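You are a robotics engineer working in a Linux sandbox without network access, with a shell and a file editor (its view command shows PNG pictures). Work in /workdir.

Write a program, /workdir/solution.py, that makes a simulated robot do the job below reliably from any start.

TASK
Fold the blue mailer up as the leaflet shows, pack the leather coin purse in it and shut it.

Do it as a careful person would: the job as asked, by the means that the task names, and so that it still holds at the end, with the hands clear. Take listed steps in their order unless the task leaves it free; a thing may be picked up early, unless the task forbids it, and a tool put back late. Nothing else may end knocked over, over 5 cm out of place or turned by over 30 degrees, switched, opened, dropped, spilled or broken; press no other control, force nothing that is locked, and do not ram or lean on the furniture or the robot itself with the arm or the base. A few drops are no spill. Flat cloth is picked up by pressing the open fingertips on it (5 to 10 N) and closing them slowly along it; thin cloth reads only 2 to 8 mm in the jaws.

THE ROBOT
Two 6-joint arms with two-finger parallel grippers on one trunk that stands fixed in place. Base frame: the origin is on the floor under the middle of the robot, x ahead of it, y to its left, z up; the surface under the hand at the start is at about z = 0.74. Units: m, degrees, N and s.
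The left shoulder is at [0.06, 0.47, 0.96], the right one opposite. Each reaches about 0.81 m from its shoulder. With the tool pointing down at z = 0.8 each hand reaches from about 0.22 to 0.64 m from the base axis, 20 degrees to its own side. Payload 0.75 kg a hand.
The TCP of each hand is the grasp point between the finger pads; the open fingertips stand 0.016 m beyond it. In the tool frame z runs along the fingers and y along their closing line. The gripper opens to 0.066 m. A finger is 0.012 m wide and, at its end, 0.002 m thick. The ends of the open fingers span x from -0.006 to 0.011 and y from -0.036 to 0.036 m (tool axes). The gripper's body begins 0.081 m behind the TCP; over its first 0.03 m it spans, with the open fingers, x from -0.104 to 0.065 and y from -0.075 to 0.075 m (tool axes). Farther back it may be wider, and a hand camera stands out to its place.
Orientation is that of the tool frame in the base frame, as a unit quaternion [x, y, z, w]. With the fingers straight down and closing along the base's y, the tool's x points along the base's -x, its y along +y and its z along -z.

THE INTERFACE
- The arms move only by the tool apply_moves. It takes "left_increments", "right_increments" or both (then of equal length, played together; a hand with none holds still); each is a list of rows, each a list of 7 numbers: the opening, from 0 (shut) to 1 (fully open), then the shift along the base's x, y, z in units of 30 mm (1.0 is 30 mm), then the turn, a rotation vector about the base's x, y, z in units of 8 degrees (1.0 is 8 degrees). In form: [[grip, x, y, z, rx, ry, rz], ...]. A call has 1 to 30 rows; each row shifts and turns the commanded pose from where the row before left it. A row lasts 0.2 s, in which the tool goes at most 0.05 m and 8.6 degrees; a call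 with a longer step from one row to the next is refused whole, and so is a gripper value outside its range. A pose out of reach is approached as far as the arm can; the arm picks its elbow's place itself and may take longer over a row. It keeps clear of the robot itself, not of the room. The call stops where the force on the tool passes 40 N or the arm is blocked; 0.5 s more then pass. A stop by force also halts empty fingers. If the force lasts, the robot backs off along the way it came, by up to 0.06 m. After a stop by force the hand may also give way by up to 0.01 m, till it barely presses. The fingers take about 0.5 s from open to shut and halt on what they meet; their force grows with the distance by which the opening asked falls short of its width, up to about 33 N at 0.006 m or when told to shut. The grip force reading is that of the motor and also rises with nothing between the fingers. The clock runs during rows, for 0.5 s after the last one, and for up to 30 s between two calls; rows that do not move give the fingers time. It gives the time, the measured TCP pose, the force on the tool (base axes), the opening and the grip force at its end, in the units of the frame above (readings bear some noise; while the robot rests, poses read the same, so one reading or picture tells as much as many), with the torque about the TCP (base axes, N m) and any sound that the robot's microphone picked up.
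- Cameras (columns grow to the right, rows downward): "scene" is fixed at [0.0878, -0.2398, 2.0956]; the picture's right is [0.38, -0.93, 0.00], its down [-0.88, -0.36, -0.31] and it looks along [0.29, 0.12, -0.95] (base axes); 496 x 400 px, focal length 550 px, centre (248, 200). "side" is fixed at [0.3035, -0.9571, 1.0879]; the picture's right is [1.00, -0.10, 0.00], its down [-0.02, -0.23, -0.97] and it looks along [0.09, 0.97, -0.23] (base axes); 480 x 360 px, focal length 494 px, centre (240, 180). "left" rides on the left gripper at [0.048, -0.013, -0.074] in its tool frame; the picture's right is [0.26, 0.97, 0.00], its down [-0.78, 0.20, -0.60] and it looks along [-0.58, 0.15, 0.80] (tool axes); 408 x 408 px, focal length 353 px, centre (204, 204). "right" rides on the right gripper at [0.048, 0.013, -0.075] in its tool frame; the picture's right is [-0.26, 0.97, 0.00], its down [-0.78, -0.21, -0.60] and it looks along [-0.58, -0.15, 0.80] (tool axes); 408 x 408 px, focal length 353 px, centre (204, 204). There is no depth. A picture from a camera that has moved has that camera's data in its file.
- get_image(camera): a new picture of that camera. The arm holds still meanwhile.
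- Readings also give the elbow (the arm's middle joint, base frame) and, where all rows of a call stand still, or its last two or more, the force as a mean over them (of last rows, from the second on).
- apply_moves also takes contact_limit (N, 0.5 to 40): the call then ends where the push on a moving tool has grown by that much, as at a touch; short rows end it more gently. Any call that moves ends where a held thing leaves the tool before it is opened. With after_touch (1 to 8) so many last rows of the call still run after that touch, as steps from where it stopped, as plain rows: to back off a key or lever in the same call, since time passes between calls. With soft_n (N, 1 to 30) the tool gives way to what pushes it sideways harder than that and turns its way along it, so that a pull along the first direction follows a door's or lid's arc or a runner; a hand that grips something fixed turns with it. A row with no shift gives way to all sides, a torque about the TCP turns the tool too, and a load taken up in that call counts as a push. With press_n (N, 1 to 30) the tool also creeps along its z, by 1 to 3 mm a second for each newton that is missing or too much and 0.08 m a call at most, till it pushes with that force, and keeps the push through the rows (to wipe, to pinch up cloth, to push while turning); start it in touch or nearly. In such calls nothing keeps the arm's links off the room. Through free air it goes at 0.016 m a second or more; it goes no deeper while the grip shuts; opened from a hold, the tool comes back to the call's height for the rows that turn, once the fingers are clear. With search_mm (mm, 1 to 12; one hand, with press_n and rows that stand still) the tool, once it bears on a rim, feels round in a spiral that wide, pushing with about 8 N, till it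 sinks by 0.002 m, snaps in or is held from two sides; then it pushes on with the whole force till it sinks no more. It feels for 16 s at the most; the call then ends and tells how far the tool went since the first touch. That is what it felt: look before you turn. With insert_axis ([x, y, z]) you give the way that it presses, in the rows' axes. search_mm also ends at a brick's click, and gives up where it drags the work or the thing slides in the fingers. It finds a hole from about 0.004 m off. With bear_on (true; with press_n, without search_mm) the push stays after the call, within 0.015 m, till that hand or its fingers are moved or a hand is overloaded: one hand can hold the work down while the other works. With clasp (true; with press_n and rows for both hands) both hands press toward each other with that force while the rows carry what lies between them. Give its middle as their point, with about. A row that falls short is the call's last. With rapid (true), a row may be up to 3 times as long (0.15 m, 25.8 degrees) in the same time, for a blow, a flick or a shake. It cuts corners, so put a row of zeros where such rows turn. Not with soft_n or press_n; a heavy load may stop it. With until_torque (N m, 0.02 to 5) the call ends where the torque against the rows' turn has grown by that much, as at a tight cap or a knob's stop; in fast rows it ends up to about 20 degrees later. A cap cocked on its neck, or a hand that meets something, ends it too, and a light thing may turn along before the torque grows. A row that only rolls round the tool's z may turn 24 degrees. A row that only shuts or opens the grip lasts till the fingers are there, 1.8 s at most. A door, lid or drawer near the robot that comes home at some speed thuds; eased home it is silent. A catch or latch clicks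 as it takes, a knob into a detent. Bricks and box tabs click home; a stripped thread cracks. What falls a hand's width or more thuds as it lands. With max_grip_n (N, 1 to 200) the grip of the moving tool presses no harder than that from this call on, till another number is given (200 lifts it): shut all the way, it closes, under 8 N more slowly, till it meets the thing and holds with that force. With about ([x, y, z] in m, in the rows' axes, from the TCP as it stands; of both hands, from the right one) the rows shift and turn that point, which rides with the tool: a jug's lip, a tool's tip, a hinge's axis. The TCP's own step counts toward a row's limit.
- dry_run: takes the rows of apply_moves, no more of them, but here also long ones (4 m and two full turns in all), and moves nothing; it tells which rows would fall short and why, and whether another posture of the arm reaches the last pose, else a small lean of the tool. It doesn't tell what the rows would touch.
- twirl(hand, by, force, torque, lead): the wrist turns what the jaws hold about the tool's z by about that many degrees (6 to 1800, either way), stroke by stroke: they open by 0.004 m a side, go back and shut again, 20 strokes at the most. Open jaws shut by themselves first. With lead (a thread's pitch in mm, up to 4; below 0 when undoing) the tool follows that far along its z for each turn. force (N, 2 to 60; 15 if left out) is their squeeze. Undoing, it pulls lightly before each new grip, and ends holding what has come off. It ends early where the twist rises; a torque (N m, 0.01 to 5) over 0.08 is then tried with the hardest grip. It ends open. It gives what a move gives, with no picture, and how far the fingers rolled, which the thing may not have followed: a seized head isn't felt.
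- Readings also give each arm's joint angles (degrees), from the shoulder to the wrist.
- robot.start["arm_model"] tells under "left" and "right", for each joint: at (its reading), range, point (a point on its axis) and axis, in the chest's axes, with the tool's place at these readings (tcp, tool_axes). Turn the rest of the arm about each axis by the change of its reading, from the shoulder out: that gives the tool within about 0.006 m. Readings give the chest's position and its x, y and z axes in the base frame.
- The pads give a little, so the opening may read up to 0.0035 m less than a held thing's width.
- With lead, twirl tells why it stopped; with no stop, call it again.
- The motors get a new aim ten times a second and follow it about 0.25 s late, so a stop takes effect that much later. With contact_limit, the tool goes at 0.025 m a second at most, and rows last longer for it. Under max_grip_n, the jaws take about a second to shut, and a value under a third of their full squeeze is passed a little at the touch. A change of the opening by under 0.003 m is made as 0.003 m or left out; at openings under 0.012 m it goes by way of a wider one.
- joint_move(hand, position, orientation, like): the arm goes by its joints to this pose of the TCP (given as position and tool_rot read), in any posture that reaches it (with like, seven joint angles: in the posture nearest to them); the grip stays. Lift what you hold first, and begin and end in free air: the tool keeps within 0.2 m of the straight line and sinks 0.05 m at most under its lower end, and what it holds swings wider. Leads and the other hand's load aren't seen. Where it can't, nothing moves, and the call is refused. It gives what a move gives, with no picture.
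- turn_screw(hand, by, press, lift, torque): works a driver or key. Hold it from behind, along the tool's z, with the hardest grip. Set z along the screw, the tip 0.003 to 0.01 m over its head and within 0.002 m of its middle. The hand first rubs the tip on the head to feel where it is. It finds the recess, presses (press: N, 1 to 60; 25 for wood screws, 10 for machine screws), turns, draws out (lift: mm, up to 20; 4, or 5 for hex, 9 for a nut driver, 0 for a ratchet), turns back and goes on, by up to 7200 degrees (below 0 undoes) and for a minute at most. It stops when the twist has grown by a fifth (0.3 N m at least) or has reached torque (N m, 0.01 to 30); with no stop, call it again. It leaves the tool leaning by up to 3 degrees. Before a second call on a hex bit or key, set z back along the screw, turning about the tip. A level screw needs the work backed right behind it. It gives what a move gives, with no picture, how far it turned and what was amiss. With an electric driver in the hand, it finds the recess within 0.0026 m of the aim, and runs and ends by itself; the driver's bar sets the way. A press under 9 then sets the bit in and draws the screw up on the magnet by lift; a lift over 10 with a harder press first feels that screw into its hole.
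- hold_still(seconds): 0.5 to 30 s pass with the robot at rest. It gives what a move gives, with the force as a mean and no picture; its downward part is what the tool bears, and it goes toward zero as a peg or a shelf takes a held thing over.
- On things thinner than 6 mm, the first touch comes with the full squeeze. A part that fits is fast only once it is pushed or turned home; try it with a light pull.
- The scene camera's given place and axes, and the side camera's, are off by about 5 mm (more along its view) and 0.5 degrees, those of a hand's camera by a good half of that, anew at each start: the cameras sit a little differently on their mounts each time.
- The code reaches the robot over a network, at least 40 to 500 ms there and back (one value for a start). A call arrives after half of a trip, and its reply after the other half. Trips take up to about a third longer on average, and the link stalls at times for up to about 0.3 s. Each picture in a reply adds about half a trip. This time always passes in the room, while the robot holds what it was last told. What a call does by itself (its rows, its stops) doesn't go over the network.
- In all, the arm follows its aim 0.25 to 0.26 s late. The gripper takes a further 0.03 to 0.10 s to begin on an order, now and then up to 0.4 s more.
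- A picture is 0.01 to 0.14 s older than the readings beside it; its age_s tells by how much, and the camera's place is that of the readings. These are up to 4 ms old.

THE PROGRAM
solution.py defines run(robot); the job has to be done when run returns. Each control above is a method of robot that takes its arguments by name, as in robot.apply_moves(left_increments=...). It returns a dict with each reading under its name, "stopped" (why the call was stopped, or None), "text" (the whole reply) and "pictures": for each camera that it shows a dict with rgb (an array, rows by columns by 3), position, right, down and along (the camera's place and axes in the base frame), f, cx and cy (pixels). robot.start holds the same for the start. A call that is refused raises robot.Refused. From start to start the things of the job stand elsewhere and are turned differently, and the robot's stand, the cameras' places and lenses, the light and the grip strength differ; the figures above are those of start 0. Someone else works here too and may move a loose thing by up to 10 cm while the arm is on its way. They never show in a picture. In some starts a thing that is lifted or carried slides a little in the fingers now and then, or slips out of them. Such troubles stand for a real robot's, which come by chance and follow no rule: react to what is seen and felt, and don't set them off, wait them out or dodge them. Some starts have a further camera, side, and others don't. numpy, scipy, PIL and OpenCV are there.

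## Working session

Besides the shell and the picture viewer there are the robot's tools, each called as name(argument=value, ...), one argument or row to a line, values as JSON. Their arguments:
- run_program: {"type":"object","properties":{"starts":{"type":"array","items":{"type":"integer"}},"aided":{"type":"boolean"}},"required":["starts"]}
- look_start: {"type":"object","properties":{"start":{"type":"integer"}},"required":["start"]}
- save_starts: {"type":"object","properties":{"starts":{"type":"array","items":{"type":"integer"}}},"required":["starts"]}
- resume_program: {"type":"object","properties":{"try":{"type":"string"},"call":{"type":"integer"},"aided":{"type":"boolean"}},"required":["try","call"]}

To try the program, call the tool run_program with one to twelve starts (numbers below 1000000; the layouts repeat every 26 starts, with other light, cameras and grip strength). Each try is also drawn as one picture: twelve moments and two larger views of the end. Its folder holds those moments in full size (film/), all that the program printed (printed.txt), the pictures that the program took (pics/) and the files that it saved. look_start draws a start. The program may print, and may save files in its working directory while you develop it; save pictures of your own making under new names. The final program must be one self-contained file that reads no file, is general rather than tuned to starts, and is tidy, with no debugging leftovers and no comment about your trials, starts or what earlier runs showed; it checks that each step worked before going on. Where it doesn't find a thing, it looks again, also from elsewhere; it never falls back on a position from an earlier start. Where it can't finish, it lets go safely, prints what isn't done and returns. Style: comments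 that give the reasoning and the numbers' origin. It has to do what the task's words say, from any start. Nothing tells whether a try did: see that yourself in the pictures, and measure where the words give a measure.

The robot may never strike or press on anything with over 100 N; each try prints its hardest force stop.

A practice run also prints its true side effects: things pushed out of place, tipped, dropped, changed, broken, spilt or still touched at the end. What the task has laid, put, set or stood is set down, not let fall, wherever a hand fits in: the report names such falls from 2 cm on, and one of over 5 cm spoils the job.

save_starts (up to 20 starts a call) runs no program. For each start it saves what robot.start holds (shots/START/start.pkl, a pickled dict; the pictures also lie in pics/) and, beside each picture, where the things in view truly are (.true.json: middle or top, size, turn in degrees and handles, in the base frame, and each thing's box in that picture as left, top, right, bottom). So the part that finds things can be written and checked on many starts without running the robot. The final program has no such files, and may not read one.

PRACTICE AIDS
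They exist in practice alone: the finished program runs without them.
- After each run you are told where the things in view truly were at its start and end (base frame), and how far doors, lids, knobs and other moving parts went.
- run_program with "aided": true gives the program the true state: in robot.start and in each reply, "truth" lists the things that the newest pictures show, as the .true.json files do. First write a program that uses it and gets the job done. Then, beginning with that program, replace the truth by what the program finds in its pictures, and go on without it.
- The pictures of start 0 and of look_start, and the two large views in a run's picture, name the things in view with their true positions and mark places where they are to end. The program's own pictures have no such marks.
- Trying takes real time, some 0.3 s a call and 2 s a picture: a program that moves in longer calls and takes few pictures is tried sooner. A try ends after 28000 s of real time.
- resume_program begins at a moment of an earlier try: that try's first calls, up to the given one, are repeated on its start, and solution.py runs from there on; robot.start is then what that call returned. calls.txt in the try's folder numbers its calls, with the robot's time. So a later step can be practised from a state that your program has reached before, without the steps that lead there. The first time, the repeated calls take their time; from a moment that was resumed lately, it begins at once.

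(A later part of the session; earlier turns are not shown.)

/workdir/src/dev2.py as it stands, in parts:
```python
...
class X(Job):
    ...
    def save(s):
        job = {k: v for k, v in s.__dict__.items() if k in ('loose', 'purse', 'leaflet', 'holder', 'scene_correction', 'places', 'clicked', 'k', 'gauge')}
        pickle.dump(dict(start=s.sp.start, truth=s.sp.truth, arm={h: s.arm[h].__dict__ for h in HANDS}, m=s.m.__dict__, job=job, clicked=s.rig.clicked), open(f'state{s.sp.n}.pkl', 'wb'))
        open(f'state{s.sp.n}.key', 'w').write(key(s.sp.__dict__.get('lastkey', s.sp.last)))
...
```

```bash
cd /workdir; cmp solution.py runs/095_start2626/solution.py && echo "final build in place"; grep -n -i -E "#.*\b(trial|tries|tried|earlier|debug|todo|aided|truth|start [0-9]|runs?)\b" solution.py; grep -n -E "open\(|pickle|imwrite|np\.(load|save)|import (os|sys|json|time)" solution.py; grep -c "print(" solution.py
```

```text
final build in place
309:# Coordinates on the flat blank: u runs to the right along the base, v from its middle towards the
3
```

run_program(
  starts=[2624,2625,48211,137905,260417,391552,504873,655030,788164,912749],
)

```text
start 2624: the program ran to its end; ended at 1060 s after 503 calls; force stops 0; side effects: none; picture: runs/097_start2624/film.png
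truly, at the start (base frame, m): blue mailer middle [0.294, 0.042, 0.741], turned -118.0 degrees; leather coin purse middle [0.389, -0.223, 0.752], turned 115.0 degrees; blue mailer inside top [0.298, 0.04, 0.742], turned -118.0 degrees; blue mailer left outer wall middle [0.346, 0.14, 0.741], turned to -0.0 degrees (shut 90.0, open 0.0); blue mailer left wall top middle [0.358, 0.164, 0.741], turned to -0.0 degrees (shut 90.0, open 0.0); blue mailer left back ear middle [0.409, 0.102, 0.741], turned to 0.0 degrees (shut 90.0, open 0.0); blue mailer left front ear middle [0.279, 0.17, 0.741], turned to -0.0 degrees (shut 90.0, open 0.0); blue mailer back wall middle [0.361, 0.007, 0.741], turned to -0.0 degrees (shut 90.0, open 0.0); blue mailer left inner wall middle [0.37, 0.186, 0.741], turned to 0.0 degrees (shut 90.0, open 0.0); blue mailer front wall middle [0.228, 0.076, 0.741], turned to 0.0 degrees (shut 90.0, open 0.0); blue mailer right back ear middle [0.31, -0.086, 0.741], turned to 0.0 degrees (shut 90.0, open 0.0); blue mailer right lid wing middle [0.384, -0.112, 0.741], turned to 0.0 degrees (shut 90.0, open 0.0); blue mailer left lid wing middle [0.471, 0.055, 0.741], turned to 0.0 degrees (shut 90.0, open 0.0); blue mailer right wall top middle [0.23, -0.08, 0.741], turned to -0.0 degrees (shut 90.0, open 0.0); blue mailer right inner wall middle [0.218, -0.103, 0.741], turned to 0.0 degrees (shut 90.0, open 0.0); blue mailer lid middle [0.426, -0.027, 0.741], turned to -0.0 degrees (shut 90.0, open 0.0)
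truly, at the end (base frame, m): blue mailer middle [0.392, 0.004, 0.741], turned -87.0 degrees; leather coin purse middle [0.392, 0.004, 0.754], turned 92.0 degrees; blue mailer inside top [0.396, 0.005, 0.742], turned -87.0 degrees; blue mailer left wall top middle [0.386, 0.089, 0.789], turned to 83.8 degrees (shut 90.0, open 0.0); blue mailer right wall top middle [0.397, -0.08, 0.789], turned to 93.4 degrees (shut 90.0, open 0.0); blue mailer left front ear middle [0.357, 0.087, 0.764], turned to 89.4 degrees (shut 90.0, open 0.0); blue mailer left outer wall middle [0.386, 0.092, 0.765], turned to 89.4 degrees (shut 90.0, open 0.0); blue mailer right front ear middle [0.367, -0.082, 0.764], turned to 89.4 degrees (shut 90.0, open 0.0); blue mailer left inner wall middle [0.387, 0.085, 0.766], turned to 95.3 degrees (shut 90.0, open 0.0); blue mailer left lid wing middle [0.386, 0.08, 0.77], turned to 95.0 degrees (shut 90.0, open 0.0); blue mailer right outer wall middle [0.397, -0.083, 0.765], turned to 89.4 degrees (shut 90.0, open 0.0); blue mailer right inner wall middle [0.396, -0.077, 0.765], turned to 85.7 degrees (shut 90.0, open 0.0); blue mailer left back ear middle [0.415, 0.09, 0.763], turned to 89.4 degrees (shut 90.0, open 0.0); blue mailer right lid wing middle [0.395, -0.071, 0.77], turned to 96.1 degrees (shut 90.0, open 0.0); blue mailer right back ear middle [0.425, -0.078, 0.763], turned to 89.4 degrees (shut 90.0, open 0.0); blue mailer lid middle [0.392, 0.004, 0.787], turned to 91.1 degrees (shut 90.0, open 0.0)
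truly, parts that move: blue mailer left outer wall turns from 90 (shut) to 0 (open) degrees: -0 at the start, -0 to 90.5 on the way, 89.4 at the end; blue mailer left wall top turns from 90 (shut) to 0 (open) degrees: -0 at the start, -0.2 to 100.4 on the way, 83.8 at the end; blue mailer left back ear turns from 90 (shut) to 0 (open) degrees: 0 at the start, -11.6 to 146.6 on the way, 89.4 at the end; blue mailer left front ear turns from 90 (shut) to 0 (open) degrees: -0 at the start, -10.8 to 146.2 on the way, 89.4 at the end; blue mailer back wall turns from 90 (shut) to 0 (open) degrees: -0 at the start, -0 to 91.6 on the way, 89.4 at the end; blue mailer left inner wall turns from 90 (shut) to 0 (open) degrees: 0 at the start, -1.5 to 109.8 on the way, 95.3 at the end; blue mailer front wall turns from 90 (shut) to 0 (open) degrees: 0 at the start, 0 to 143.5 on the way, 89.2 at the end; blue mailer right back ear turns from 90 (shut) to 0 (open) degrees: 0 at the start, -11.6 to 148.3 on the way, 89.4 at the end
The mailer is folded, packed and shut.

start 2625: the program ran to its end; ended at 1116 s after 543 calls; force stops 0; side effects: none; picture: runs/097_start2625/film.png
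truly, at the start (base frame, m): blue mailer middle [0.414, 0.159, 0.741], turned -135.0 degrees; leather coin purse middle [0.464, -0.172, 0.752], turned 128.0 degrees; blue mailer inside top [0.417, 0.156, 0.742], turned -135.0 degrees; blue mailer right back ear middle [0.392, 0.031, 0.741], turned to 0.0 degrees (shut 90.0, open 0.0); blue mailer right lid wing middle [0.455, -0.014, 0.741], turned to 0.0 degrees (shut 90.0, open 0.0); blue mailer right inner wall middle [0.299, 0.042, 0.741], turned to 0.0 degrees (shut 90.0, open 0.0); blue mailer right wall top middle [0.317, 0.06, 0.741], turned to -0.0 degrees (shut 90.0, open 0.0); blue mailer front wall middle [0.36, 0.211, 0.741], turned to 0.0 degrees (shut 90.0, open 0.0); blue mailer left front ear middle [0.436, 0.286, 0.741], turned to -0.0 degrees (shut 90.0, open 0.0); blue mailer right outer wall middle [0.336, 0.079, 0.741], turned to -0.0 degrees (shut 90.0, open 0.0); blue mailer left outer wall middle [0.492, 0.238, 0.741], turned to -0.0 degrees (shut 90.0, open 0.0); blue mailer left wall top middle [0.51, 0.257, 0.741], turned to -0.0 degrees (shut 90.0, open 0.0); blue mailer left inner wall middle [0.528, 0.275, 0.741], turned to 0.0 degrees (shut 90.0, open 0.0); blue mailer right front ear middle [0.287, 0.134, 0.741], turned to -0.0 degrees (shut 90.0, open 0.0); blue mailer lid middle [0.52, 0.054, 0.741], turned to -0.0 degrees (shut 90.0, open 0.0); blue mailer back wall middle [0.467, 0.106, 0.741], turned to -0.0 degrees (shut 90.0, open 0.0)
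truly, at the end (base frame, m): blue mailer middle [0.396, 0.005, 0.741], turned -88.0 degrees; leather coin purse middle [0.396, 0.002, 0.754], turned 91.0 degrees; blue mailer inside top [0.4, 0.005, 0.742], turned -88.0 degrees; blue mailer left wall top middle [0.394, 0.09, 0.789], turned to 88.1 degrees (shut 90.0, open 0.0); blue mailer right wall top middle [0.399, -0.079, 0.789], turned to 92.2 degrees (shut 90.0, open 0.0); blue mailer left front ear middle [0.365, 0.089, 0.764], turned to 89.4 degrees (shut 90.0, open 0.0); blue mailer left outer wall middle [0.394, 0.093, 0.765], turned to 89.4 degrees (shut 90.0, open 0.0); blue mailer right outer wall middle [0.399, -0.082, 0.765], turned to 89.4 degrees (shut 90.0, open 0.0); blue mailer left inner wall middle [0.394, 0.086, 0.766], turned to 91.0 degrees (shut 90.0, open 0.0); blue mailer right inner wall middle [0.399, -0.076, 0.766], turned to 87.0 degrees (shut 90.0, open 0.0); blue mailer left lid wing middle [0.394, 0.082, 0.77], turned to 93.3 degrees (shut 90.0, open 0.0); blue mailer right lid wing middle [0.398, -0.071, 0.769], turned to 92.7 degrees (shut 90.0, open 0.0); blue mailer left back ear middle [0.423, 0.09, 0.763], turned to 89.4 degrees (shut 90.0, open 0.0); blue mailer right back ear middle [0.427, -0.078, 0.763], turned to 89.4 degrees (shut 90.0, open 0.0); blue mailer lid middle [0.397, 0.005, 0.787], turned to 91.4 degrees (shut 90.0, open 0.0); blue mailer front wall middle [0.345, 0.004, 0.765], turned to 89.5 degrees (shut 90.0, open 0.0)
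truly, parts that move: blue mailer right back ear turns from 90 (shut) to 0 (open) degrees: 0 at the start, -10.9 to 147.2 on the way, 89.4 at the end; blue mailer right lid wing turns from 90 (shut) to 0 (open) degrees: 0 at the start, -14 to 159.9 on the way, 92.7 at the end; blue mailer right inner wall turns from 90 (shut) to 0 (open) degrees: 0 at the start, 0 to 109.7 on the way, 87 at the end; blue mailer right wall top turns from 90 (shut) to 0 (open) degrees: -0 at the start, -0.1 to 101.2 on the way, 92.2 at the end; blue mailer front wall turns from 90 (shut) to 0 (open) degrees: 0 at the start, 0 to 144.1 on the way, 89.5 at the end; blue mailer left front ear turns from 90 (shut) to 0 (open) degrees: -0 at the start, -12.2 to 147.6 on the way, 89.4 at the end; blue mailer right outer wall turns from 90 (shut) to 0 (open) degrees: -0 at the start, -0.1 to 90.7 on the way, 89.4 at the end; blue mailer left outer wall turns from 90 (shut) to 0 (open) degrees: -0 at the start, -0 to 90.7 on the way, 89.4 at the end
The mailer is folded, packed and shut.

start 48211: the program ran to its end; ended at 1129 s after 535 calls; force stops 0; side effects: none; picture: runs/097_start48211/film.png
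truly, at the start (base frame, m): blue mailer middle [0.302, 0.035, 0.741], turned -106.0 degrees; leather coin purse middle [0.328, -0.228, 0.752], turned -138.0 degrees; blue mailer inside top [0.306, 0.034, 0.742], turned -106.0 degrees; blue mailer right inner wall middle [0.258, -0.122, 0.741], turned to 0.0 degrees (shut 90.0, open 0.0); blue mailer right wall top middle [0.265, -0.098, 0.741], turned to -0.0 degrees (shut 90.0, open 0.0); blue mailer right back ear middle [0.344, -0.087, 0.741], turned to 0.0 degrees (shut 90.0, open 0.0); blue mailer front wall middle [0.23, 0.055, 0.741], turned to 0.0 degrees (shut 90.0, open 0.0); blue mailer right outer wall middle [0.272, -0.072, 0.741], turned to -0.0 degrees (shut 90.0, open 0.0); blue mailer left front ear middle [0.26, 0.157, 0.741], turned to -0.0 degrees (shut 90.0, open 0.0); blue mailer left outer wall middle [0.332, 0.142, 0.741], turned to -0.0 degrees (shut 90.0, open 0.0); blue mailer right lid wing middle [0.421, -0.096, 0.741], turned to 0.0 degrees (shut 90.0, open 0.0); blue mailer left wall top middle [0.339, 0.168, 0.741], turned to -0.0 degrees (shut 90.0, open 0.0); blue mailer back wall middle [0.374, 0.015, 0.741], turned to -0.0 degrees (shut 90.0, open 0.0); blue mailer left back ear middle [0.401, 0.117, 0.741], turned to 0.0 degrees (shut 90.0, open 0.0); blue mailer left inner wall middle [0.346, 0.192, 0.741], turned to 0.0 degrees (shut 90.0, open 0.0); blue mailer right front ear middle [0.203, -0.048, 0.741], turned to -0.0 degrees (shut 90.0, open 0.0)
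truly, at the end (base frame, m): blue mailer middle [0.404, -0.003, 0.741], turned -88.0 degrees; leather coin purse middle [0.405, 0.0, 0.754], turned -88.0 degrees; blue mailer inside top [0.408, -0.003, 0.742], turned -88.0 degrees; blue mailer left wall top middle [0.402, 0.081, 0.789], turned to 85.2 degrees (shut 90.0, open 0.0); blue mailer right wall top middle [0.407, -0.088, 0.789], turned to 90.9 degrees (shut 90.0, open 0.0); blue mailer left front ear middle [0.372, 0.08, 0.764], turned to 89.4 degrees (shut 90.0, open 0.0); blue mailer left outer wall middle [0.402, 0.084, 0.765], turned to 89.4 degrees (shut 90.0, open 0.0); blue mailer right front ear middle [0.378, -0.089, 0.764], turned to 89.4 degrees (shut 90.0, open 0.0); blue mailer left inner wall middle [0.402, 0.078, 0.766], turned to 93.9 degrees (shut 90.0, open 0.0); blue mailer left lid wing middle [0.402, 0.074, 0.769], turned to 90.5 degrees (shut 90.0, open 0.0); blue mailer right outer wall middle [0.407, -0.091, 0.765], turned to 89.4 degrees (shut 90.0, open 0.0); blue mailer right inner wall middle [0.407, -0.084, 0.766], turned to 88.3 degrees (shut 90.0, open 0.0); blue mailer right lid wing middle [0.406, -0.079, 0.77], turned to 94.5 degrees (shut 90.0, open 0.0); blue mailer left back ear middle [0.431, 0.082, 0.763], turned to 89.4 degrees (shut 90.0, open 0.0); blue mailer right back ear middle [0.436, -0.087, 0.763], turned to 89.4 degrees (shut 90.0, open 0.0); blue mailer lid middle [0.405, -0.003, 0.787], turned to 91.4 degrees (shut 90.0, open 0.0)
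truly, parts that move: blue mailer right inner wall turns from 90 (shut) to 0 (open) degrees: 0 at the start, 0 to 108.2 on the way, 88.3 at the end; blue mailer right wall top turns from 90 (shut) to 0 (open) degrees: -0 at the start, -0.1 to 101.3 on the way, 90.9 at the end; blue mailer right back ear turns from 90 (shut) to 0 (open) degrees: 0 at the start, -11.7 to 145.6 on the way, 89.4 at the end; blue mailer front wall turns from 90 (shut) to 0 (open) degrees: 0 at the start, 0 to 144.2 on the way, 89.4 at the end; blue mailer right outer wall turns from 90 (shut) to 0 (open) degrees: -0 at the start, -0.1 to 90.5 on the way, 89.4 at the end; blue mailer left front ear turns from 90 (shut) to 0 (open) degrees: -0 at the start, -12.3 to 147.7 on the way, 89.4 at the end; blue mailer left outer wall turns from 90 (shut) to 0 (open) degrees: -0 at the start, -0 to 90.5 on the way, 89.4 at the end; blue mailer right lid wing turns from 90 (shut) to 0 (open) degrees: 0 at the start, -11.4 to 159.3 on the way, 94.5 at the end
The mailer is folded, packed and shut.

start 137905: the program ran to its end; ended at 1211 s after 518 calls; force stops 0; side effects: none; picture: runs/097_start137905/film.png
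truly, at the start (base frame, m): blue mailer middle [0.356, 0.168, 0.741], turned -78.0 degrees; leather coin purse middle [0.426, -0.078, 0.752], turned -35.0 degrees; blue mailer inside top [0.36, 0.168, 0.742], turned -78.0 degrees; blue mailer right inner wall middle [0.39, 0.008, 0.741], turned to 0.0 degrees (shut 90.0, open 0.0); blue mailer right wall top middle [0.385, 0.033, 0.741], turned to 0.0 degrees (shut 90.0, open 0.0); blue mailer right front ear middle [0.306, 0.048, 0.741], turned to -0.0 degrees (shut 90.0, open 0.0); blue mailer right outer wall middle [0.379, 0.059, 0.741], turned to -0.0 degrees (shut 90.0, open 0.0); blue mailer right back ear middle [0.45, 0.079, 0.741], turned to 0.0 degrees (shut 90.0, open 0.0); blue mailer left back ear middle [0.406, 0.287, 0.741], turned to 0.0 degrees (shut 90.0, open 0.0); blue mailer left lid wing middle [0.484, 0.291, 0.741], turned to 0.0 degrees (shut 90.0, open 0.0); blue mailer front wall middle [0.283, 0.152, 0.741], turned to 0.0 degrees (shut 90.0, open 0.0); blue mailer left wall top middle [0.328, 0.302, 0.741], turned to -0.0 degrees (shut 90.0, open 0.0); blue mailer left outer wall middle [0.333, 0.276, 0.741], turned to -0.0 degrees (shut 90.0, open 0.0); blue mailer left inner wall middle [0.323, 0.327, 0.741], turned to 0.0 degrees (shut 90.0, open 0.0); blue mailer back wall middle [0.43, 0.183, 0.741], turned to -0.0 degrees (shut 90.0, open 0.0); blue mailer lid middle [0.502, 0.198, 0.741], turned to -0.0 degrees (shut 90.0, open 0.0)
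truly, at the end (base frame, m): blue mailer middle [0.415, -0.002, 0.741], turned -89.0 degrees; leather coin purse middle [0.417, 0.002, 0.754], turned -90.0 degrees; blue mailer inside top [0.419, -0.002, 0.742], turned -89.0 degrees; blue mailer left wall top middle [0.414, 0.082, 0.789], turned to 89.8 degrees (shut 90.0, open 0.0); blue mailer right wall top middle [0.416, -0.087, 0.789], turned to 94.5 degrees (shut 90.0, open 0.0); blue mailer left front ear middle [0.384, 0.082, 0.764], turned to 89.4 degrees (shut 90.0, open 0.0); blue mailer left outer wall middle [0.413, 0.085, 0.765], turned to 89.4 degrees (shut 90.0, open 0.0); blue mailer right front ear middle [0.386, -0.087, 0.764], turned to 89.4 degrees (shut 90.0, open 0.0); blue mailer left inner wall middle [0.414, 0.079, 0.766], turned to 89.3 degrees (shut 90.0, open 0.0); blue mailer right outer wall middle [0.416, -0.089, 0.765], turned to 89.4 degrees (shut 90.0, open 0.0); blue mailer left lid wing middle [0.413, 0.073, 0.77], turned to 96.9 degrees (shut 90.0, open 0.0); blue mailer right inner wall middle [0.416, -0.083, 0.765], turned to 84.7 degrees (shut 90.0, open 0.0); blue mailer right lid wing middle [0.415, -0.078, 0.77], turned to 93.3 degrees (shut 90.0, open 0.0); blue mailer left back ear middle [0.442, 0.083, 0.763], turned to 89.4 degrees (shut 90.0, open 0.0); blue mailer right back ear middle [0.444, -0.086, 0.763], turned to 89.4 degrees (shut 90.0, open 0.0); blue mailer lid middle [0.415, -0.002, 0.787], turned to 91.2 degrees (shut 90.0, open 0.0)
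truly, parts that move: blue mailer right inner wall turns from 90 (shut) to 0 (open) degrees: 0 at the start, 0 to 109.9 on the way, 84.7 at the end; blue mailer right wall top turns from 90 (shut) to 0 (open) degrees: 0 at the start, -0.1 to 101.2 on the way, 94.5 at the end; blue mailer right front ear turns from 90 (shut) to 0 (open) degrees: -0 at the start, -17.4 to 148.8 on the way, 89.4 at the end; blue mailer right outer wall turns from 90 (shut) to 0 (open) degrees: -0 at the start, -0.1 to 90.5 on the way, 89.4 at the end; blue mailer right back ear turns from 90 (shut) to 0 (open) degrees: 0 at the start, -11.3 to 152.3 on the way, 89.4 at the end; blue mailer left back ear turns from 90 (shut) to 0 (open) degrees: 0 at the start, -11.3 to 154.9 on the way, 89.4 at the end; blue mailer left lid wing turns from 90 (shut) to 0 (open) degrees: 0 at the start, -0.1 to 161.8 on the way, 96.9 at the end; blue mailer front wall turns from 90 (shut) to 0 (open) degrees: 0 at the start, 0 to 146.1 on the way, 89.3 at the end
The mailer is folded, packed and shut.

start 260417: the program ran to its end; ended at 1078 s after 517 calls; force stops 0; side effects: none; picture: runs/097_start260417/film.png
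truly, at the start (base frame, m): blue mailer middle [0.356, 0.167, 0.741], turned -78.0 degrees; leather coin purse middle [0.426, -0.078, 0.752], turned -35.0 degrees; blue mailer inside top [0.36, 0.168, 0.742], turned -78.0 degrees; blue mailer left back ear middle [0.406, 0.286, 0.741], turned to 0.0 degrees (shut 90.0, open 0.0); blue mailer left outer wall middle [0.334, 0.276, 0.741], turned to -0.0 degrees (shut 90.0, open 0.0); blue mailer left wall top middle [0.328, 0.302, 0.741], turned to -0.0 degrees (shut 90.0, open 0.0); blue mailer back wall middle [0.43, 0.183, 0.741], turned to -0.0 degrees (shut 90.0, open 0.0); blue mailer left inner wall middle [0.323, 0.327, 0.741], turned to 0.0 degrees (shut 90.0, open 0.0); blue mailer left lid wing middle [0.484, 0.291, 0.741], turned to 0.0 degrees (shut 90.0, open 0.0); blue mailer lid middle [0.502, 0.198, 0.741], turned to -0.0 degrees (shut 90.0, open 0.0); blue mailer left front ear middle [0.263, 0.256, 0.741], turned to -0.0 degrees (shut 90.0, open 0.0); blue mailer front wall middle [0.283, 0.152, 0.741], turned to 0.0 degrees (shut 90.0, open 0.0); blue mailer right front ear middle [0.306, 0.048, 0.741], turned to -0.0 degrees (shut 90.0, open 0.0); blue mailer right inner wall middle [0.39, 0.008, 0.741], turned to 0.0 degrees (shut 90.0, open 0.0); blue mailer right wall top middle [0.385, 0.033, 0.741], turned to 0.0 degrees (shut 90.0, open 0.0); blue mailer tuck flap middle [0.571, 0.212, 0.741], turned to -0.0 degrees (shut 90.0, open 0.0)
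truly, at the end (base frame, m): blue mailer middle [0.417, -0.002, 0.741], turned -90.0 degrees; leather coin purse middle [0.417, -0.001, 0.754], turned -90.0 degrees; blue mailer inside top [0.421, -0.002, 0.742], turned -90.0 degrees; blue mailer left wall top middle [0.416, 0.083, 0.789], turned to 85.3 degrees (shut 90.0, open 0.0); blue mailer right wall top middle [0.417, -0.086, 0.789], turned to 84.4 degrees (shut 90.0, open 0.0); blue mailer left front ear middle [0.387, 0.082, 0.764], turned to 89.4 degrees (shut 90.0, open 0.0); blue mailer right front ear middle [0.388, -0.086, 0.764], turned to 89.4 degrees (shut 90.0, open 0.0); blue mailer left outer wall middle [0.416, 0.086, 0.765], turned to 89.4 degrees (shut 90.0, open 0.0); blue mailer right outer wall middle [0.417, -0.089, 0.765], turned to 89.4 degrees (shut 90.0, open 0.0); blue mailer left inner wall middle [0.416, 0.079, 0.766], turned to 93.8 degrees (shut 90.0, open 0.0); blue mailer left lid wing middle [0.416, 0.074, 0.77], turned to 95.4 degrees (shut 90.0, open 0.0); blue mailer right inner wall middle [0.417, -0.083, 0.766], turned to 94.6 degrees (shut 90.0, open 0.0); blue mailer right lid wing middle [0.417, -0.078, 0.77], turned to 94.6 degrees (shut 90.0, open 0.0); blue mailer left back ear middle [0.445, 0.083, 0.763], turned to 89.4 degrees (shut 90.0, open 0.0); blue mailer right back ear middle [0.446, -0.086, 0.763], turned to 89.4 degrees (shut 90.0, open 0.0); blue mailer lid middle [0.417, -0.002, 0.787], turned to 91.4 degrees (shut 90.0, open 0.0)
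truly, parts that move: blue mailer left back ear turns from 90 (shut) to 0 (open) degrees: 0 at the start, -11.2 to 149.6 on the way, 89.4 at the end; blue mailer left outer wall turns from 90 (shut) to 0 (open) degrees: -0 at the start, -0 to 90.5 on the way, 89.4 at the end; blue mailer left wall top turns from 90 (shut) to 0 (open) degrees: -0 at the start, -0.2 to 101 on the way, 85.3 at the end; blue mailer back wall turns from 90 (shut) to 0 (open) degrees: -0 at the start, -0 to 91.6 on the way, 89.6 at the end; blue mailer left inner wall turns from 90 (shut) to 0 (open) degrees: 0 at the start, -1.5 to 109.2 on the way, 93.8 at the end; blue mailer left lid wing turns from 90 (shut) to 0 (open) degrees: 0 at the start, 0 to 159.6 on the way, 95.4 at the end; blue mailer lid turns from 90 (shut) to 0 (open) degrees: -0 at the start, -57.9 to 91.5 on the way, 91.4 at the end; blue mailer left front ear turns from 90 (shut) to 0 (open) degrees: -0 at the start, -16 to 147.2 on the way, 89.4 at the end
The mailer is folded, packed and shut.

start 391552: the program ran to its end; ended at 1194 s after 511 calls; force stops 0; side effects: none; picture: runs/097_start391552/film.png
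truly, at the start (base frame, m): blue mailer middle [0.368, 0.188, 0.741], turned -119.0 degrees; leather coin purse middle [0.51, -0.087, 0.752], turned -119.0 degrees; blue mailer inside top [0.372, 0.186, 0.742], turned -119.0 degrees; blue mailer front wall middle [0.303, 0.224, 0.741], turned to 0.0 degrees (shut 90.0, open 0.0); blue mailer left front ear middle [0.355, 0.316, 0.741], turned to -0.0 degrees (shut 90.0, open 0.0); blue mailer left outer wall middle [0.422, 0.285, 0.741], turned to -0.0 degrees (shut 90.0, open 0.0); blue mailer right inner wall middle [0.29, 0.045, 0.741], turned to 0.0 degrees (shut 90.0, open 0.0); blue mailer right back ear middle [0.382, 0.059, 0.741], turned to 0.0 degrees (shut 90.0, open 0.0); blue mailer left wall top middle [0.435, 0.308, 0.741], turned to -0.0 degrees (shut 90.0, open 0.0); blue mailer right wall top middle [0.302, 0.067, 0.741], turned to -0.0 degrees (shut 90.0, open 0.0); blue mailer right lid wing middle [0.455, 0.033, 0.741], turned to 0.0 degrees (shut 90.0, open 0.0); blue mailer right front ear middle [0.253, 0.13, 0.741], turned to -0.0 degrees (shut 90.0, open 0.0); blue mailer back wall middle [0.434, 0.152, 0.741], turned to -0.0 degrees (shut 90.0, open 0.0); blue mailer left inner wall middle [0.447, 0.331, 0.741], turned to 0.0 degrees (shut 90.0, open 0.0); blue mailer right outer wall middle [0.315, 0.09, 0.741], turned to -0.0 degrees (shut 90.0, open 0.0); blue mailer left back ear middle [0.484, 0.245, 0.741], turned to 0.0 degrees (shut 90.0, open 0.0)
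truly, at the end (base frame, m): blue mailer middle [0.391, 0.01, 0.741], turned -88.0 degrees; leather coin purse middle [0.393, 0.001, 0.754], turned -89.0 degrees; blue mailer inside top [0.395, 0.01, 0.742], turned -88.0 degrees; blue mailer left wall top middle [0.388, 0.094, 0.789], turned to 92.4 degrees (shut 90.0, open 0.0); blue mailer right wall top middle [0.395, -0.075, 0.789], turned to 88.1 degrees (shut 90.0, open 0.0); blue mailer left front ear middle [0.359, 0.093, 0.764], turned to 89.4 degrees (shut 90.0, open 0.0); blue mailer left outer wall middle [0.388, 0.097, 0.765], turned to 89.4 degrees (shut 90.0, open 0.0); blue mailer left inner wall middle [0.388, 0.091, 0.765], turned to 86.7 degrees (shut 90.0, open 0.0); blue mailer right outer wall middle [0.395, -0.078, 0.765], turned to 89.4 degrees (shut 90.0, open 0.0); blue mailer left lid wing middle [0.388, 0.085, 0.77], turned to 94.8 degrees (shut 90.0, open 0.0); blue mailer right inner wall middle [0.395, -0.071, 0.766], turned to 91.1 degrees (shut 90.0, open 0.0); blue mailer right lid wing middle [0.394, -0.066, 0.77], turned to 95.4 degrees (shut 90.0, open 0.0); blue mailer left back ear middle [0.417, 0.095, 0.763], turned to 89.4 degrees (shut 90.0, open 0.0); blue mailer right back ear middle [0.423, -0.074, 0.763], turned to 89.4 degrees (shut 90.0, open 0.0); blue mailer lid middle [0.392, 0.01, 0.787], turned to 91.3 degrees (shut 90.0, open 0.0); blue mailer front wall middle [0.34, 0.008, 0.765], turned to 89.3 degrees (shut 90.0, open 0.0)
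truly, parts that move: blue mailer front wall turns from 90 (shut) to 0 (open) degrees: 0 at the start, 0 to 142.6 on the way, 89.3 at the end; blue mailer left front ear turns from 90 (shut) to 0 (open) degrees: -0 at the start, -8.9 to 147.1 on the way, 89.4 at the end; blue mailer left outer wall turns from 90 (shut) to 0 (open) degrees: -0 at the start, -0 to 90.6 on the way, 89.4 at the end; blue mailer right inner wall turns from 90 (shut) to 0 (open) degrees: 0 at the start, 0 to 109.4 on the way, 91.1 at the end; blue mailer right back ear turns from 90 (shut) to 0 (open) degrees: 0 at the start, -10.3 to 152 on the way, 89.4 at the end; blue mailer left wall top turns from 90 (shut) to 0 (open) degrees: -0 at the start, -0.2 to 100.2 on the way, 92.4 at the end; blue mailer right wall top turns from 90 (shut) to 0 (open) degrees: -0 at the start, -0.1 to 101.2 on the way, 88.1 at the end; blue mailer right lid wing turns from 90 (shut) to 0 (open) degrees: 0 at the start, -18 to 161.1 on the way, 95.4 at the end
The mailer is folded, packed and shut.

start 504873: the program ran to its end; ended at 1139 s after 507 calls; force stops 0; side effects: none; picture: runs/097_start504873/film.png
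truly, at the start (base frame, m): blue mailer middle [0.28, -0.02, 0.741], turned -99.0 degrees; leather coin purse middle [0.401, -0.249, 0.752], turned 108.0 degrees; blue mailer inside top [0.284, -0.021, 0.742], turned -99.0 degrees; blue mailer left back ear middle [0.368, 0.073, 0.741], turned to 0.0 degrees (shut 90.0, open 0.0); blue mailer left outer wall middle [0.297, 0.089, 0.741], turned to -0.0 degrees (shut 90.0, open 0.0); blue mailer left wall top middle [0.301, 0.116, 0.741], turned to -0.0 degrees (shut 90.0, open 0.0); blue mailer left inner wall middle [0.304, 0.141, 0.741], turned to 0.0 degrees (shut 90.0, open 0.0); blue mailer left lid wing middle [0.443, 0.05, 0.741], turned to 0.0 degrees (shut 90.0, open 0.0); blue mailer left front ear middle [0.223, 0.096, 0.741], turned to -0.0 degrees (shut 90.0, open 0.0); blue mailer back wall middle [0.354, -0.032, 0.741], turned to -0.0 degrees (shut 90.0, open 0.0); blue mailer lid middle [0.427, -0.043, 0.741], turned to -0.0 degrees (shut 90.0, open 0.0); blue mailer front wall middle [0.206, -0.009, 0.741], turned to 0.0 degrees (shut 90.0, open 0.0); blue mailer right back ear middle [0.336, -0.136, 0.741], turned to 0.0 degrees (shut 90.0, open 0.0); blue mailer right inner wall middle [0.255, -0.182, 0.741], turned to 0.0 degrees (shut 90.0, open 0.0); blue mailer right wall top middle [0.259, -0.156, 0.741], turned to 0.0 degrees (shut 90.0, open 0.0); blue mailer right lid wing middle [0.414, -0.136, 0.741], turned to 0.0 degrees (shut 90.0, open 0.0)
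truly, at the end (base frame, m): blue mailer middle [0.393, 0.002, 0.741], turned -85.0 degrees; leather coin purse middle [0.394, 0.002, 0.754], turned 94.0 degrees; blue mailer inside top [0.397, 0.002, 0.742], turned -85.0 degrees; blue mailer left wall top middle [0.386, 0.086, 0.789], turned to 88.3 degrees (shut 90.0, open 0.0); blue mailer left front ear middle [0.356, 0.083, 0.764], turned to 89.4 degrees (shut 90.0, open 0.0); blue mailer left outer wall middle [0.385, 0.089, 0.765], turned to 89.4 degrees (shut 90.0, open 0.0); blue mailer right wall top middle [0.4, -0.082, 0.789], turned to 90.3 degrees (shut 90.0, open 0.0); blue mailer left inner wall middle [0.386, 0.083, 0.766], turned to 90.9 degrees (shut 90.0, open 0.0); blue mailer left lid wing middle [0.386, 0.078, 0.769], turned to 93.2 degrees (shut 90.0, open 0.0); blue mailer right front ear middle [0.371, -0.085, 0.764], turned to 89.4 degrees (shut 90.0, open 0.0); blue mailer left back ear middle [0.414, 0.088, 0.763], turned to 89.4 degrees (shut 90.0, open 0.0); blue mailer right outer wall middle [0.4, -0.085, 0.765], turned to 89.4 degrees (shut 90.0, open 0.0); blue mailer right inner wall middle [0.4, -0.079, 0.766], turned to 88.8 degrees (shut 90.0, open 0.0); blue mailer right lid wing middle [0.399, -0.074, 0.77], turned to 94.1 degrees (shut 90.0, open 0.0); blue mailer right back ear middle [0.429, -0.08, 0.763], turned to 89.4 degrees (shut 90.0, open 0.0); blue mailer lid middle [0.393, 0.002, 0.787], turned to 91.4 degrees (shut 90.0, open 0.0)
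truly, parts that move: blue mailer left back ear turns from 90 (shut) to 0 (open) degrees: 0 at the start, -11.7 to 148 on the way, 89.4 at the end; blue mailer left outer wall turns from 90 (shut) to 0 (open) degrees: -0 at the start, -0 to 90.6 on the way, 89.4 at the end; blue mailer left wall top turns from 90 (shut) to 0 (open) degrees: -0 at the start, -0.8 to 98.4 on the way, 88.3 at the end; blue mailer left inner wall turns from 90 (shut) to 0 (open) degrees: 0 at the start, -0.7 to 110 on the way, 90.9 at the end; blue mailer left lid wing turns from 90 (shut) to 0 (open) degrees: 0 at the start, -0.3 to 157.6 on the way, 93.2 at the end; blue mailer left front ear turns from 90 (shut) to 0 (open) degrees: -0 at the start, -7.1 to 141.7 on the way, 89.4 at the end; blue mailer back wall turns from 90 (shut) to 0 (open) degrees: -0 at the start, -0 to 91.6 on the way, 89.6 at the end; blue mailer lid turns from 90 (shut) to 0 (open) degrees: -0 at the start, -56.9 to 91.4 on the way, 91.4 at the end
The mailer is folded, packed and shut.

start 655030: the program ran to its end; ended at 1164 s after 554 calls; force stops 0; side effects: none; picture: runs/097_start655030/film.png
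truly, at the start (base frame, m): blue mailer middle [0.422, 0.101, 0.741], turned -62.0 degrees; leather coin purse middle [0.433, -0.148, 0.752], turned -172.0 degrees; blue mailer inside top [0.425, 0.103, 0.742], turned -62.0 degrees; blue mailer left front ear middle [0.307, 0.16, 0.741], turned to -0.0 degrees (shut 90.0, open 0.0); blue mailer left outer wall middle [0.37, 0.199, 0.741], turned to -0.0 degrees (shut 90.0, open 0.0); blue mailer front wall middle [0.356, 0.066, 0.741], turned to 0.0 degrees (shut 90.0, open 0.0); blue mailer right front ear middle [0.406, -0.027, 0.741], turned to -0.0 degrees (shut 90.0, open 0.0); blue mailer left wall top middle [0.357, 0.223, 0.741], turned to -0.0 degrees (shut 90.0, open 0.0); blue mailer left inner wall middle [0.345, 0.245, 0.741], turned to 0.0 degrees (shut 90.0, open 0.0); blue mailer left back ear middle [0.437, 0.229, 0.741], turned to 0.0 degrees (shut 90.0, open 0.0); blue mailer right wall top middle [0.486, -0.021, 0.741], turned to -0.0 degrees (shut 90.0, open 0.0); blue mailer back wall middle [0.488, 0.136, 0.741], turned to -0.0 degrees (shut 90.0, open 0.0); blue mailer right inner wall middle [0.498, -0.043, 0.741], turned to 0.0 degrees (shut 90.0, open 0.0); blue mailer right outer wall middle [0.474, 0.003, 0.741], turned to -0.0 degrees (shut 90.0, open 0.0); blue mailer left lid wing middle [0.51, 0.255, 0.741], turned to 0.0 degrees (shut 90.0, open 0.0); blue mailer lid middle [0.553, 0.171, 0.741], turned to -0.0 degrees (shut 90.0, open 0.0)
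truly, at the end (base frame, m): blue mailer middle [0.416, 0.001, 0.741], turned -88.0 degrees; leather coin purse middle [0.418, 0.01, 0.754], turned -89.0 degrees; blue mailer inside top [0.42, 0.001, 0.742], turned -88.0 degrees; blue mailer left wall top middle [0.414, 0.086, 0.789], turned to 90.2 degrees (shut 90.0, open 0.0); blue mailer right wall top middle [0.419, -0.083, 0.789], turned to 92.3 degrees (shut 90.0, open 0.0); blue mailer left front ear middle [0.385, 0.085, 0.764], turned to 89.4 degrees (shut 90.0, open 0.0); blue mailer right front ear middle [0.389, -0.084, 0.764], turned to 89.4 degrees (shut 90.0, open 0.0); blue mailer left outer wall middle [0.414, 0.089, 0.765], turned to 89.4 degrees (shut 90.0, open 0.0); blue mailer left inner wall middle [0.414, 0.082, 0.766], turned to 88.9 degrees (shut 90.0, open 0.0); blue mailer right outer wall middle [0.419, -0.086, 0.765], turned to 89.4 degrees (shut 90.0, open 0.0); blue mailer left lid wing middle [0.414, 0.077, 0.77], turned to 95.2 degrees (shut 90.0, open 0.0); blue mailer right inner wall middle [0.419, -0.08, 0.766], turned to 86.8 degrees (shut 90.0, open 0.0); blue mailer right lid wing middle [0.418, -0.074, 0.77], turned to 95.9 degrees (shut 90.0, open 0.0); blue mailer left back ear middle [0.443, 0.086, 0.763], turned to 89.4 degrees (shut 90.0, open 0.0); blue mailer right back ear middle [0.448, -0.082, 0.763], turned to 89.4 degrees (shut 90.0, open 0.0); blue mailer lid middle [0.417, 0.001, 0.787], turned to 91.3 degrees (shut 90.0, open 0.0)
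truly, parts that move: blue mailer left front ear turns from 90 (shut) to 0 (open) degrees: -0 at the start, -10.1 to 147.2 on the way, 89.4 at the end; blue mailer left outer wall turns from 90 (shut) to 0 (open) degrees: -0 at the start, -0 to 90.5 on the way, 89.4 at the end; blue mailer front wall turns from 90 (shut) to 0 (open) degrees: 0 at the start, 0 to 143.1 on the way, 89.4 at the end; blue mailer right front ear turns from 90 (shut) to 0 (open) degrees: -0 at the start, -10.1 to 145.3 on the way, 89.4 at the end; blue mailer left wall top turns from 90 (shut) to 0 (open) degrees: -0 at the start, -0.3 to 100.3 on the way, 90.2 at the end; blue mailer left inner wall turns from 90 (shut) to 0 (open) degrees: 0 at the start, -1 to 108.2 on the way, 88.9 at the end; blue mailer left back ear turns from 90 (shut) to 0 (open) degrees: 0 at the start, -11.5 to 150.3 on the way, 89.4 at the end; blue mailer right wall top turns from 90 (shut) to 0 (open) degrees: -0 at the start, -0.1 to 101 on the way, 92.3 at the end
The mailer is folded, packed and shut.

start 788164: the program ran to its end; ended at 1176 s after 514 calls; force stops 0; side effects: none; picture: runs/097_start788164/film.png
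truly, at the start (base frame, m): blue mailer middle [0.323, -0.042, 0.741], turned -115.0 degrees; leather coin purse middle [0.514, -0.305, 0.752], turned 37.0 degrees; blue mailer inside top [0.327, -0.043, 0.742], turned -115.0 degrees; blue mailer left outer wall middle [0.369, 0.059, 0.741], turned to -0.0 degrees (shut 90.0, open 0.0); blue mailer left wall top middle [0.38, 0.083, 0.741], turned to -0.0 degrees (shut 90.0, open 0.0); blue mailer left front ear middle [0.3, 0.085, 0.741], turned to -0.0 degrees (shut 90.0, open 0.0); blue mailer left inner wall middle [0.391, 0.107, 0.741], turned to 0.0 degrees (shut 90.0, open 0.0); blue mailer left back ear middle [0.434, 0.024, 0.741], turned to 0.0 degrees (shut 90.0, open 0.0); blue mailer front wall middle [0.255, -0.011, 0.741], turned to 0.0 degrees (shut 90.0, open 0.0); blue mailer back wall middle [0.391, -0.073, 0.741], turned to -0.0 degrees (shut 90.0, open 0.0); blue mailer left lid wing middle [0.499, -0.019, 0.741], turned to 0.0 degrees (shut 90.0, open 0.0); blue mailer lid middle [0.458, -0.104, 0.741], turned to -0.0 degrees (shut 90.0, open 0.0); blue mailer right outer wall middle [0.277, -0.143, 0.741], turned to -0.0 degrees (shut 90.0, open 0.0); blue mailer right front ear middle [0.212, -0.108, 0.741], turned to -0.0 degrees (shut 90.0, open 0.0); blue mailer right lid wing middle [0.42, -0.19, 0.741], turned to 0.0 degrees (shut 90.0, open 0.0); blue mailer right back ear middle [0.345, -0.169, 0.741], turned to 0.0 degrees (shut 90.0, open 0.0)
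truly, at the end (base frame, m): blue mailer middle [0.409, 0.007, 0.741], turned -87.0 degrees; leather coin purse middle [0.409, 0.007, 0.754], turned 93.0 degrees; blue mailer inside top [0.413, 0.007, 0.742], turned -87.0 degrees; blue mailer left wall top middle [0.404, 0.091, 0.789], turned to 89.7 degrees (shut 90.0, open 0.0); blue mailer right wall top middle [0.413, -0.078, 0.789], turned to 84.8 degrees (shut 90.0, open 0.0); blue mailer left front ear middle [0.375, 0.089, 0.764], turned to 89.4 degrees (shut 90.0, open 0.0); blue mailer left outer wall middle [0.404, 0.094, 0.765], turned to 89.4 degrees (shut 90.0, open 0.0); blue mailer right outer wall middle [0.413, -0.081, 0.765], turned to 89.4 degrees (shut 90.0, open 0.0); blue mailer left inner wall middle [0.404, 0.088, 0.766], turned to 89.4 degrees (shut 90.0, open 0.0); blue mailer left lid wing middle [0.404, 0.082, 0.77], turned to 96.2 degrees (shut 90.0, open 0.0); blue mailer right inner wall middle [0.413, -0.074, 0.766], turned to 94.3 degrees (shut 90.0, open 0.0); blue mailer right lid wing middle [0.412, -0.069, 0.77], turned to 95.5 degrees (shut 90.0, open 0.0); blue mailer left back ear middle [0.433, 0.092, 0.763], turned to 89.4 degrees (shut 90.0, open 0.0); blue mailer right back ear middle [0.442, -0.076, 0.763], turned to 89.4 degrees (shut 90.0, open 0.0); blue mailer lid middle [0.409, 0.007, 0.787], turned to 91.4 degrees (shut 90.0, open 0.0); blue mailer front wall middle [0.357, 0.004, 0.765], turned to 89.5 degrees (shut 90.0, open 0.0)
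truly, parts that move: blue mailer left outer wall turns from 90 (shut) to 0 (open) degrees: -0 at the start, -1.8 to 90.6 on the way, 89.4 at the end; blue mailer left wall top turns from 90 (shut) to 0 (open) degrees: -0 at the start, -0.1 to 101 on the way, 89.7 at the end; blue mailer left front ear turns from 90 (shut) to 0 (open) degrees: -0 at the start, -14 to 146.7 on the way, 89.4 at the end; blue mailer left inner wall turns from 90 (shut) to 0 (open) degrees: 0 at the start, 0 to 108.7 on the way, 89.4 at the end; blue mailer left back ear turns from 90 (shut) to 0 (open) degrees: 0 at the start, -11.6 to 148.4 on the way, 89.4 at the end; blue mailer front wall turns from 90 (shut) to 0 (open) degrees: 0 at the start, 0 to 145 on the way, 89.5 at the end; blue mailer back wall turns from 90 (shut) to 0 (open) degrees: -0 at the start, -0 to 100 on the way, 89.5 at the end; blue mailer left lid wing turns from 90 (shut) to 0 (open) degrees: 0 at the start, -0.1 to 161.1 on the way, 96.2 at the end
The mailer is folded, packed and shut.

start 912749: the program ran to its end; ended at 1184 s after 531 calls; force stops 0; side effects: none; picture: runs/097_start912749/film.png
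truly, at the start (base frame, m): blue mailer middle [0.339, 0.137, 0.741], turned -112.0 degrees; leather coin purse middle [0.385, -0.12, 0.752], turned 37.0 degrees; blue mailer inside top [0.343, 0.135, 0.742], turned -112.0 degrees; blue mailer right back ear middle [0.367, 0.011, 0.741], turned to 0.0 degrees (shut 90.0, open 0.0); blue mailer right inner wall middle [0.278, -0.015, 0.741], turned to 0.0 degrees (shut 90.0, open 0.0); blue mailer right wall top middle [0.287, 0.009, 0.741], turned to 0.0 degrees (shut 90.0, open 0.0); blue mailer right outer wall middle [0.297, 0.034, 0.741], turned to -0.0 degrees (shut 90.0, open 0.0); blue mailer right lid wing middle [0.443, -0.007, 0.741], turned to 0.0 degrees (shut 90.0, open 0.0); blue mailer right front ear middle [0.231, 0.066, 0.741], turned to -0.0 degrees (shut 90.0, open 0.0); blue mailer back wall middle [0.409, 0.108, 0.741], turned to -0.0 degrees (shut 90.0, open 0.0); blue mailer lid middle [0.477, 0.08, 0.741], turned to -0.0 degrees (shut 90.0, open 0.0); blue mailer tuck flap middle [0.542, 0.054, 0.741], turned to -0.0 degrees (shut 90.0, open 0.0); blue mailer left inner wall middle [0.401, 0.288, 0.741], turned to 0.0 degrees (shut 90.0, open 0.0); blue mailer left wall top middle [0.391, 0.264, 0.741], turned to -0.0 degrees (shut 90.0, open 0.0); blue mailer front wall middle [0.27, 0.165, 0.741], turned to 0.0 degrees (shut 90.0, open 0.0); blue mailer left outer wall middle [0.381, 0.239, 0.741], turned to -0.0 degrees (shut 90.0, open 0.0)
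truly, at the end (base frame, m): blue mailer middle [0.408, 0.01, 0.741], turned -89.0 degrees; leather coin purse middle [0.41, 0.008, 0.754], turned 91.0 degrees; blue mailer inside top [0.412, 0.01, 0.742], turned -89.0 degrees; blue mailer left wall top middle [0.407, 0.094, 0.789], turned to 93.1 degrees (shut 90.0, open 0.0); blue mailer right wall top middle [0.409, -0.075, 0.789], turned to 94.0 degrees (shut 90.0, open 0.0); blue mailer left front ear middle [0.378, 0.094, 0.764], turned to 89.4 degrees (shut 90.0, open 0.0); blue mailer right front ear middle [0.38, -0.075, 0.764], turned to 89.4 degrees (shut 90.0, open 0.0); blue mailer left outer wall middle [0.407, 0.097, 0.765], turned to 89.4 degrees (shut 90.0, open 0.0); blue mailer right outer wall middle [0.409, -0.077, 0.765], turned to 89.4 degrees (shut 90.0, open 0.0); blue mailer left inner wall middle [0.407, 0.091, 0.765], turned to 86.0 degrees (shut 90.0, open 0.0); blue mailer right inner wall middle [0.409, -0.071, 0.765], turned to 85.1 degrees (shut 90.0, open 0.0); blue mailer left lid wing middle [0.407, 0.086, 0.77], turned to 95.0 degrees (shut 90.0, open 0.0); blue mailer right lid wing middle [0.409, -0.066, 0.77], turned to 96.0 degrees (shut 90.0, open 0.0); blue mailer left back ear middle [0.436, 0.095, 0.763], turned to 89.4 degrees (shut 90.0, open 0.0); blue mailer right back ear middle [0.438, -0.074, 0.763], turned to 89.4 degrees (shut 90.0, open 0.0); blue mailer lid middle [0.409, 0.01, 0.787], turned to 91.4 degrees (shut 90.0, open 0.0)
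truly, parts that move: blue mailer right back ear turns from 90 (shut) to 0 (open) degrees: 0 at the start, -11.1 to 146.8 on the way, 89.4 at the end; blue mailer right inner wall turns from 90 (shut) to 0 (open) degrees: 0 at the start, 0 to 108.9 on the way, 85.1 at the end; blue mailer right wall top turns from 90 (shut) to 0 (open) degrees: 0 at the start, -0.1 to 101.3 on the way, 94 at the end; blue mailer right outer wall turns from 90 (shut) to 0 (open) degrees: -0 at the start, -0.1 to 90.8 on the way, 89.4 at the end; blue mailer right lid wing turns from 90 (shut) to 0 (open) degrees: 0 at the start, -14.8 to 161.2 on the way, 96 at the end; blue mailer right front ear turns from 90 (shut) to 0 (open) degrees: -0 at the start, -11.3 to 144.3 on the way, 89.4 at the end; blue mailer back wall turns from 90 (shut) to 0 (open) degrees: -0 at the start, -0 to 91.6 on the way, 89.6 at the end; blue mailer lid turns from 90 (shut) to 0 (open) degrees: -0 at the start, -58.4 to 91.5 on the way, 91.4 at the end
The mailer is folded, packed and shut.
```

```bash
cd /workdir; cmp solution.py runs/097_start2624/solution.py && echo "final build in place"; python3 - <<'E'
import glob
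from PIL import Image
ds = sorted(glob.glob('runs/09[457]_*'))
out = Image.new('RGB', (9*150, 4*130))
for k, d in enumerate(ds):
    f = sorted(glob.glob(d+'/film/*.png'))[-1]
    im = Image.open(f).convert('RGB'); w, h = im.size
    out.paste(im.resize((150, 130)), (k % 9*150, k//9*130))
out.save('v/ends_final.png'); print(len(ds))
E
```

```text
final build in place
34
```

View /workdir/v/ends_final.png

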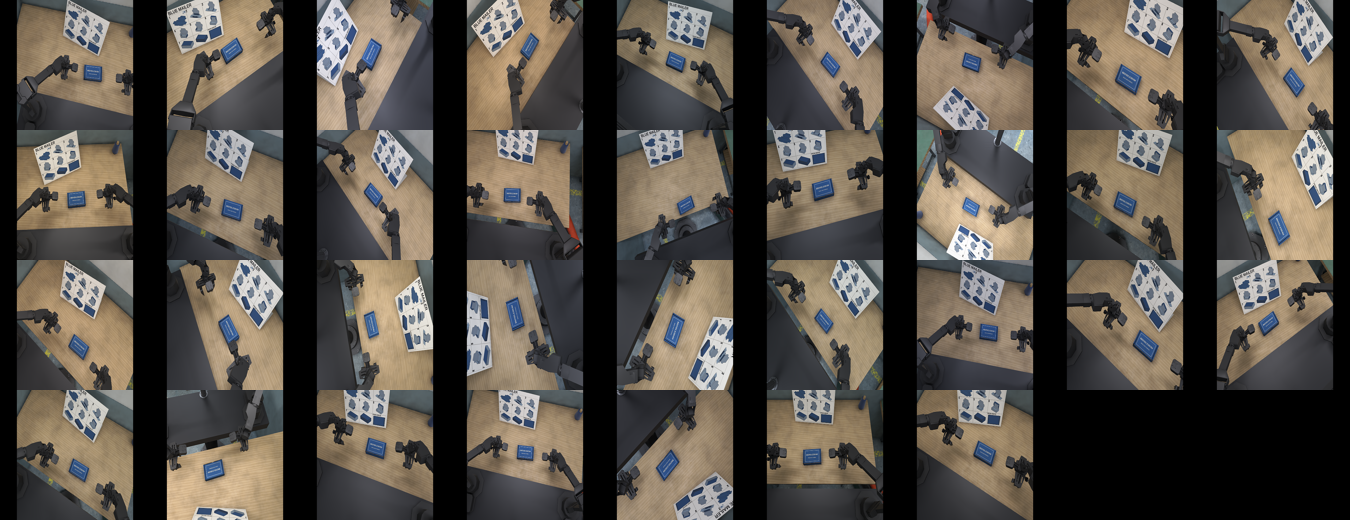

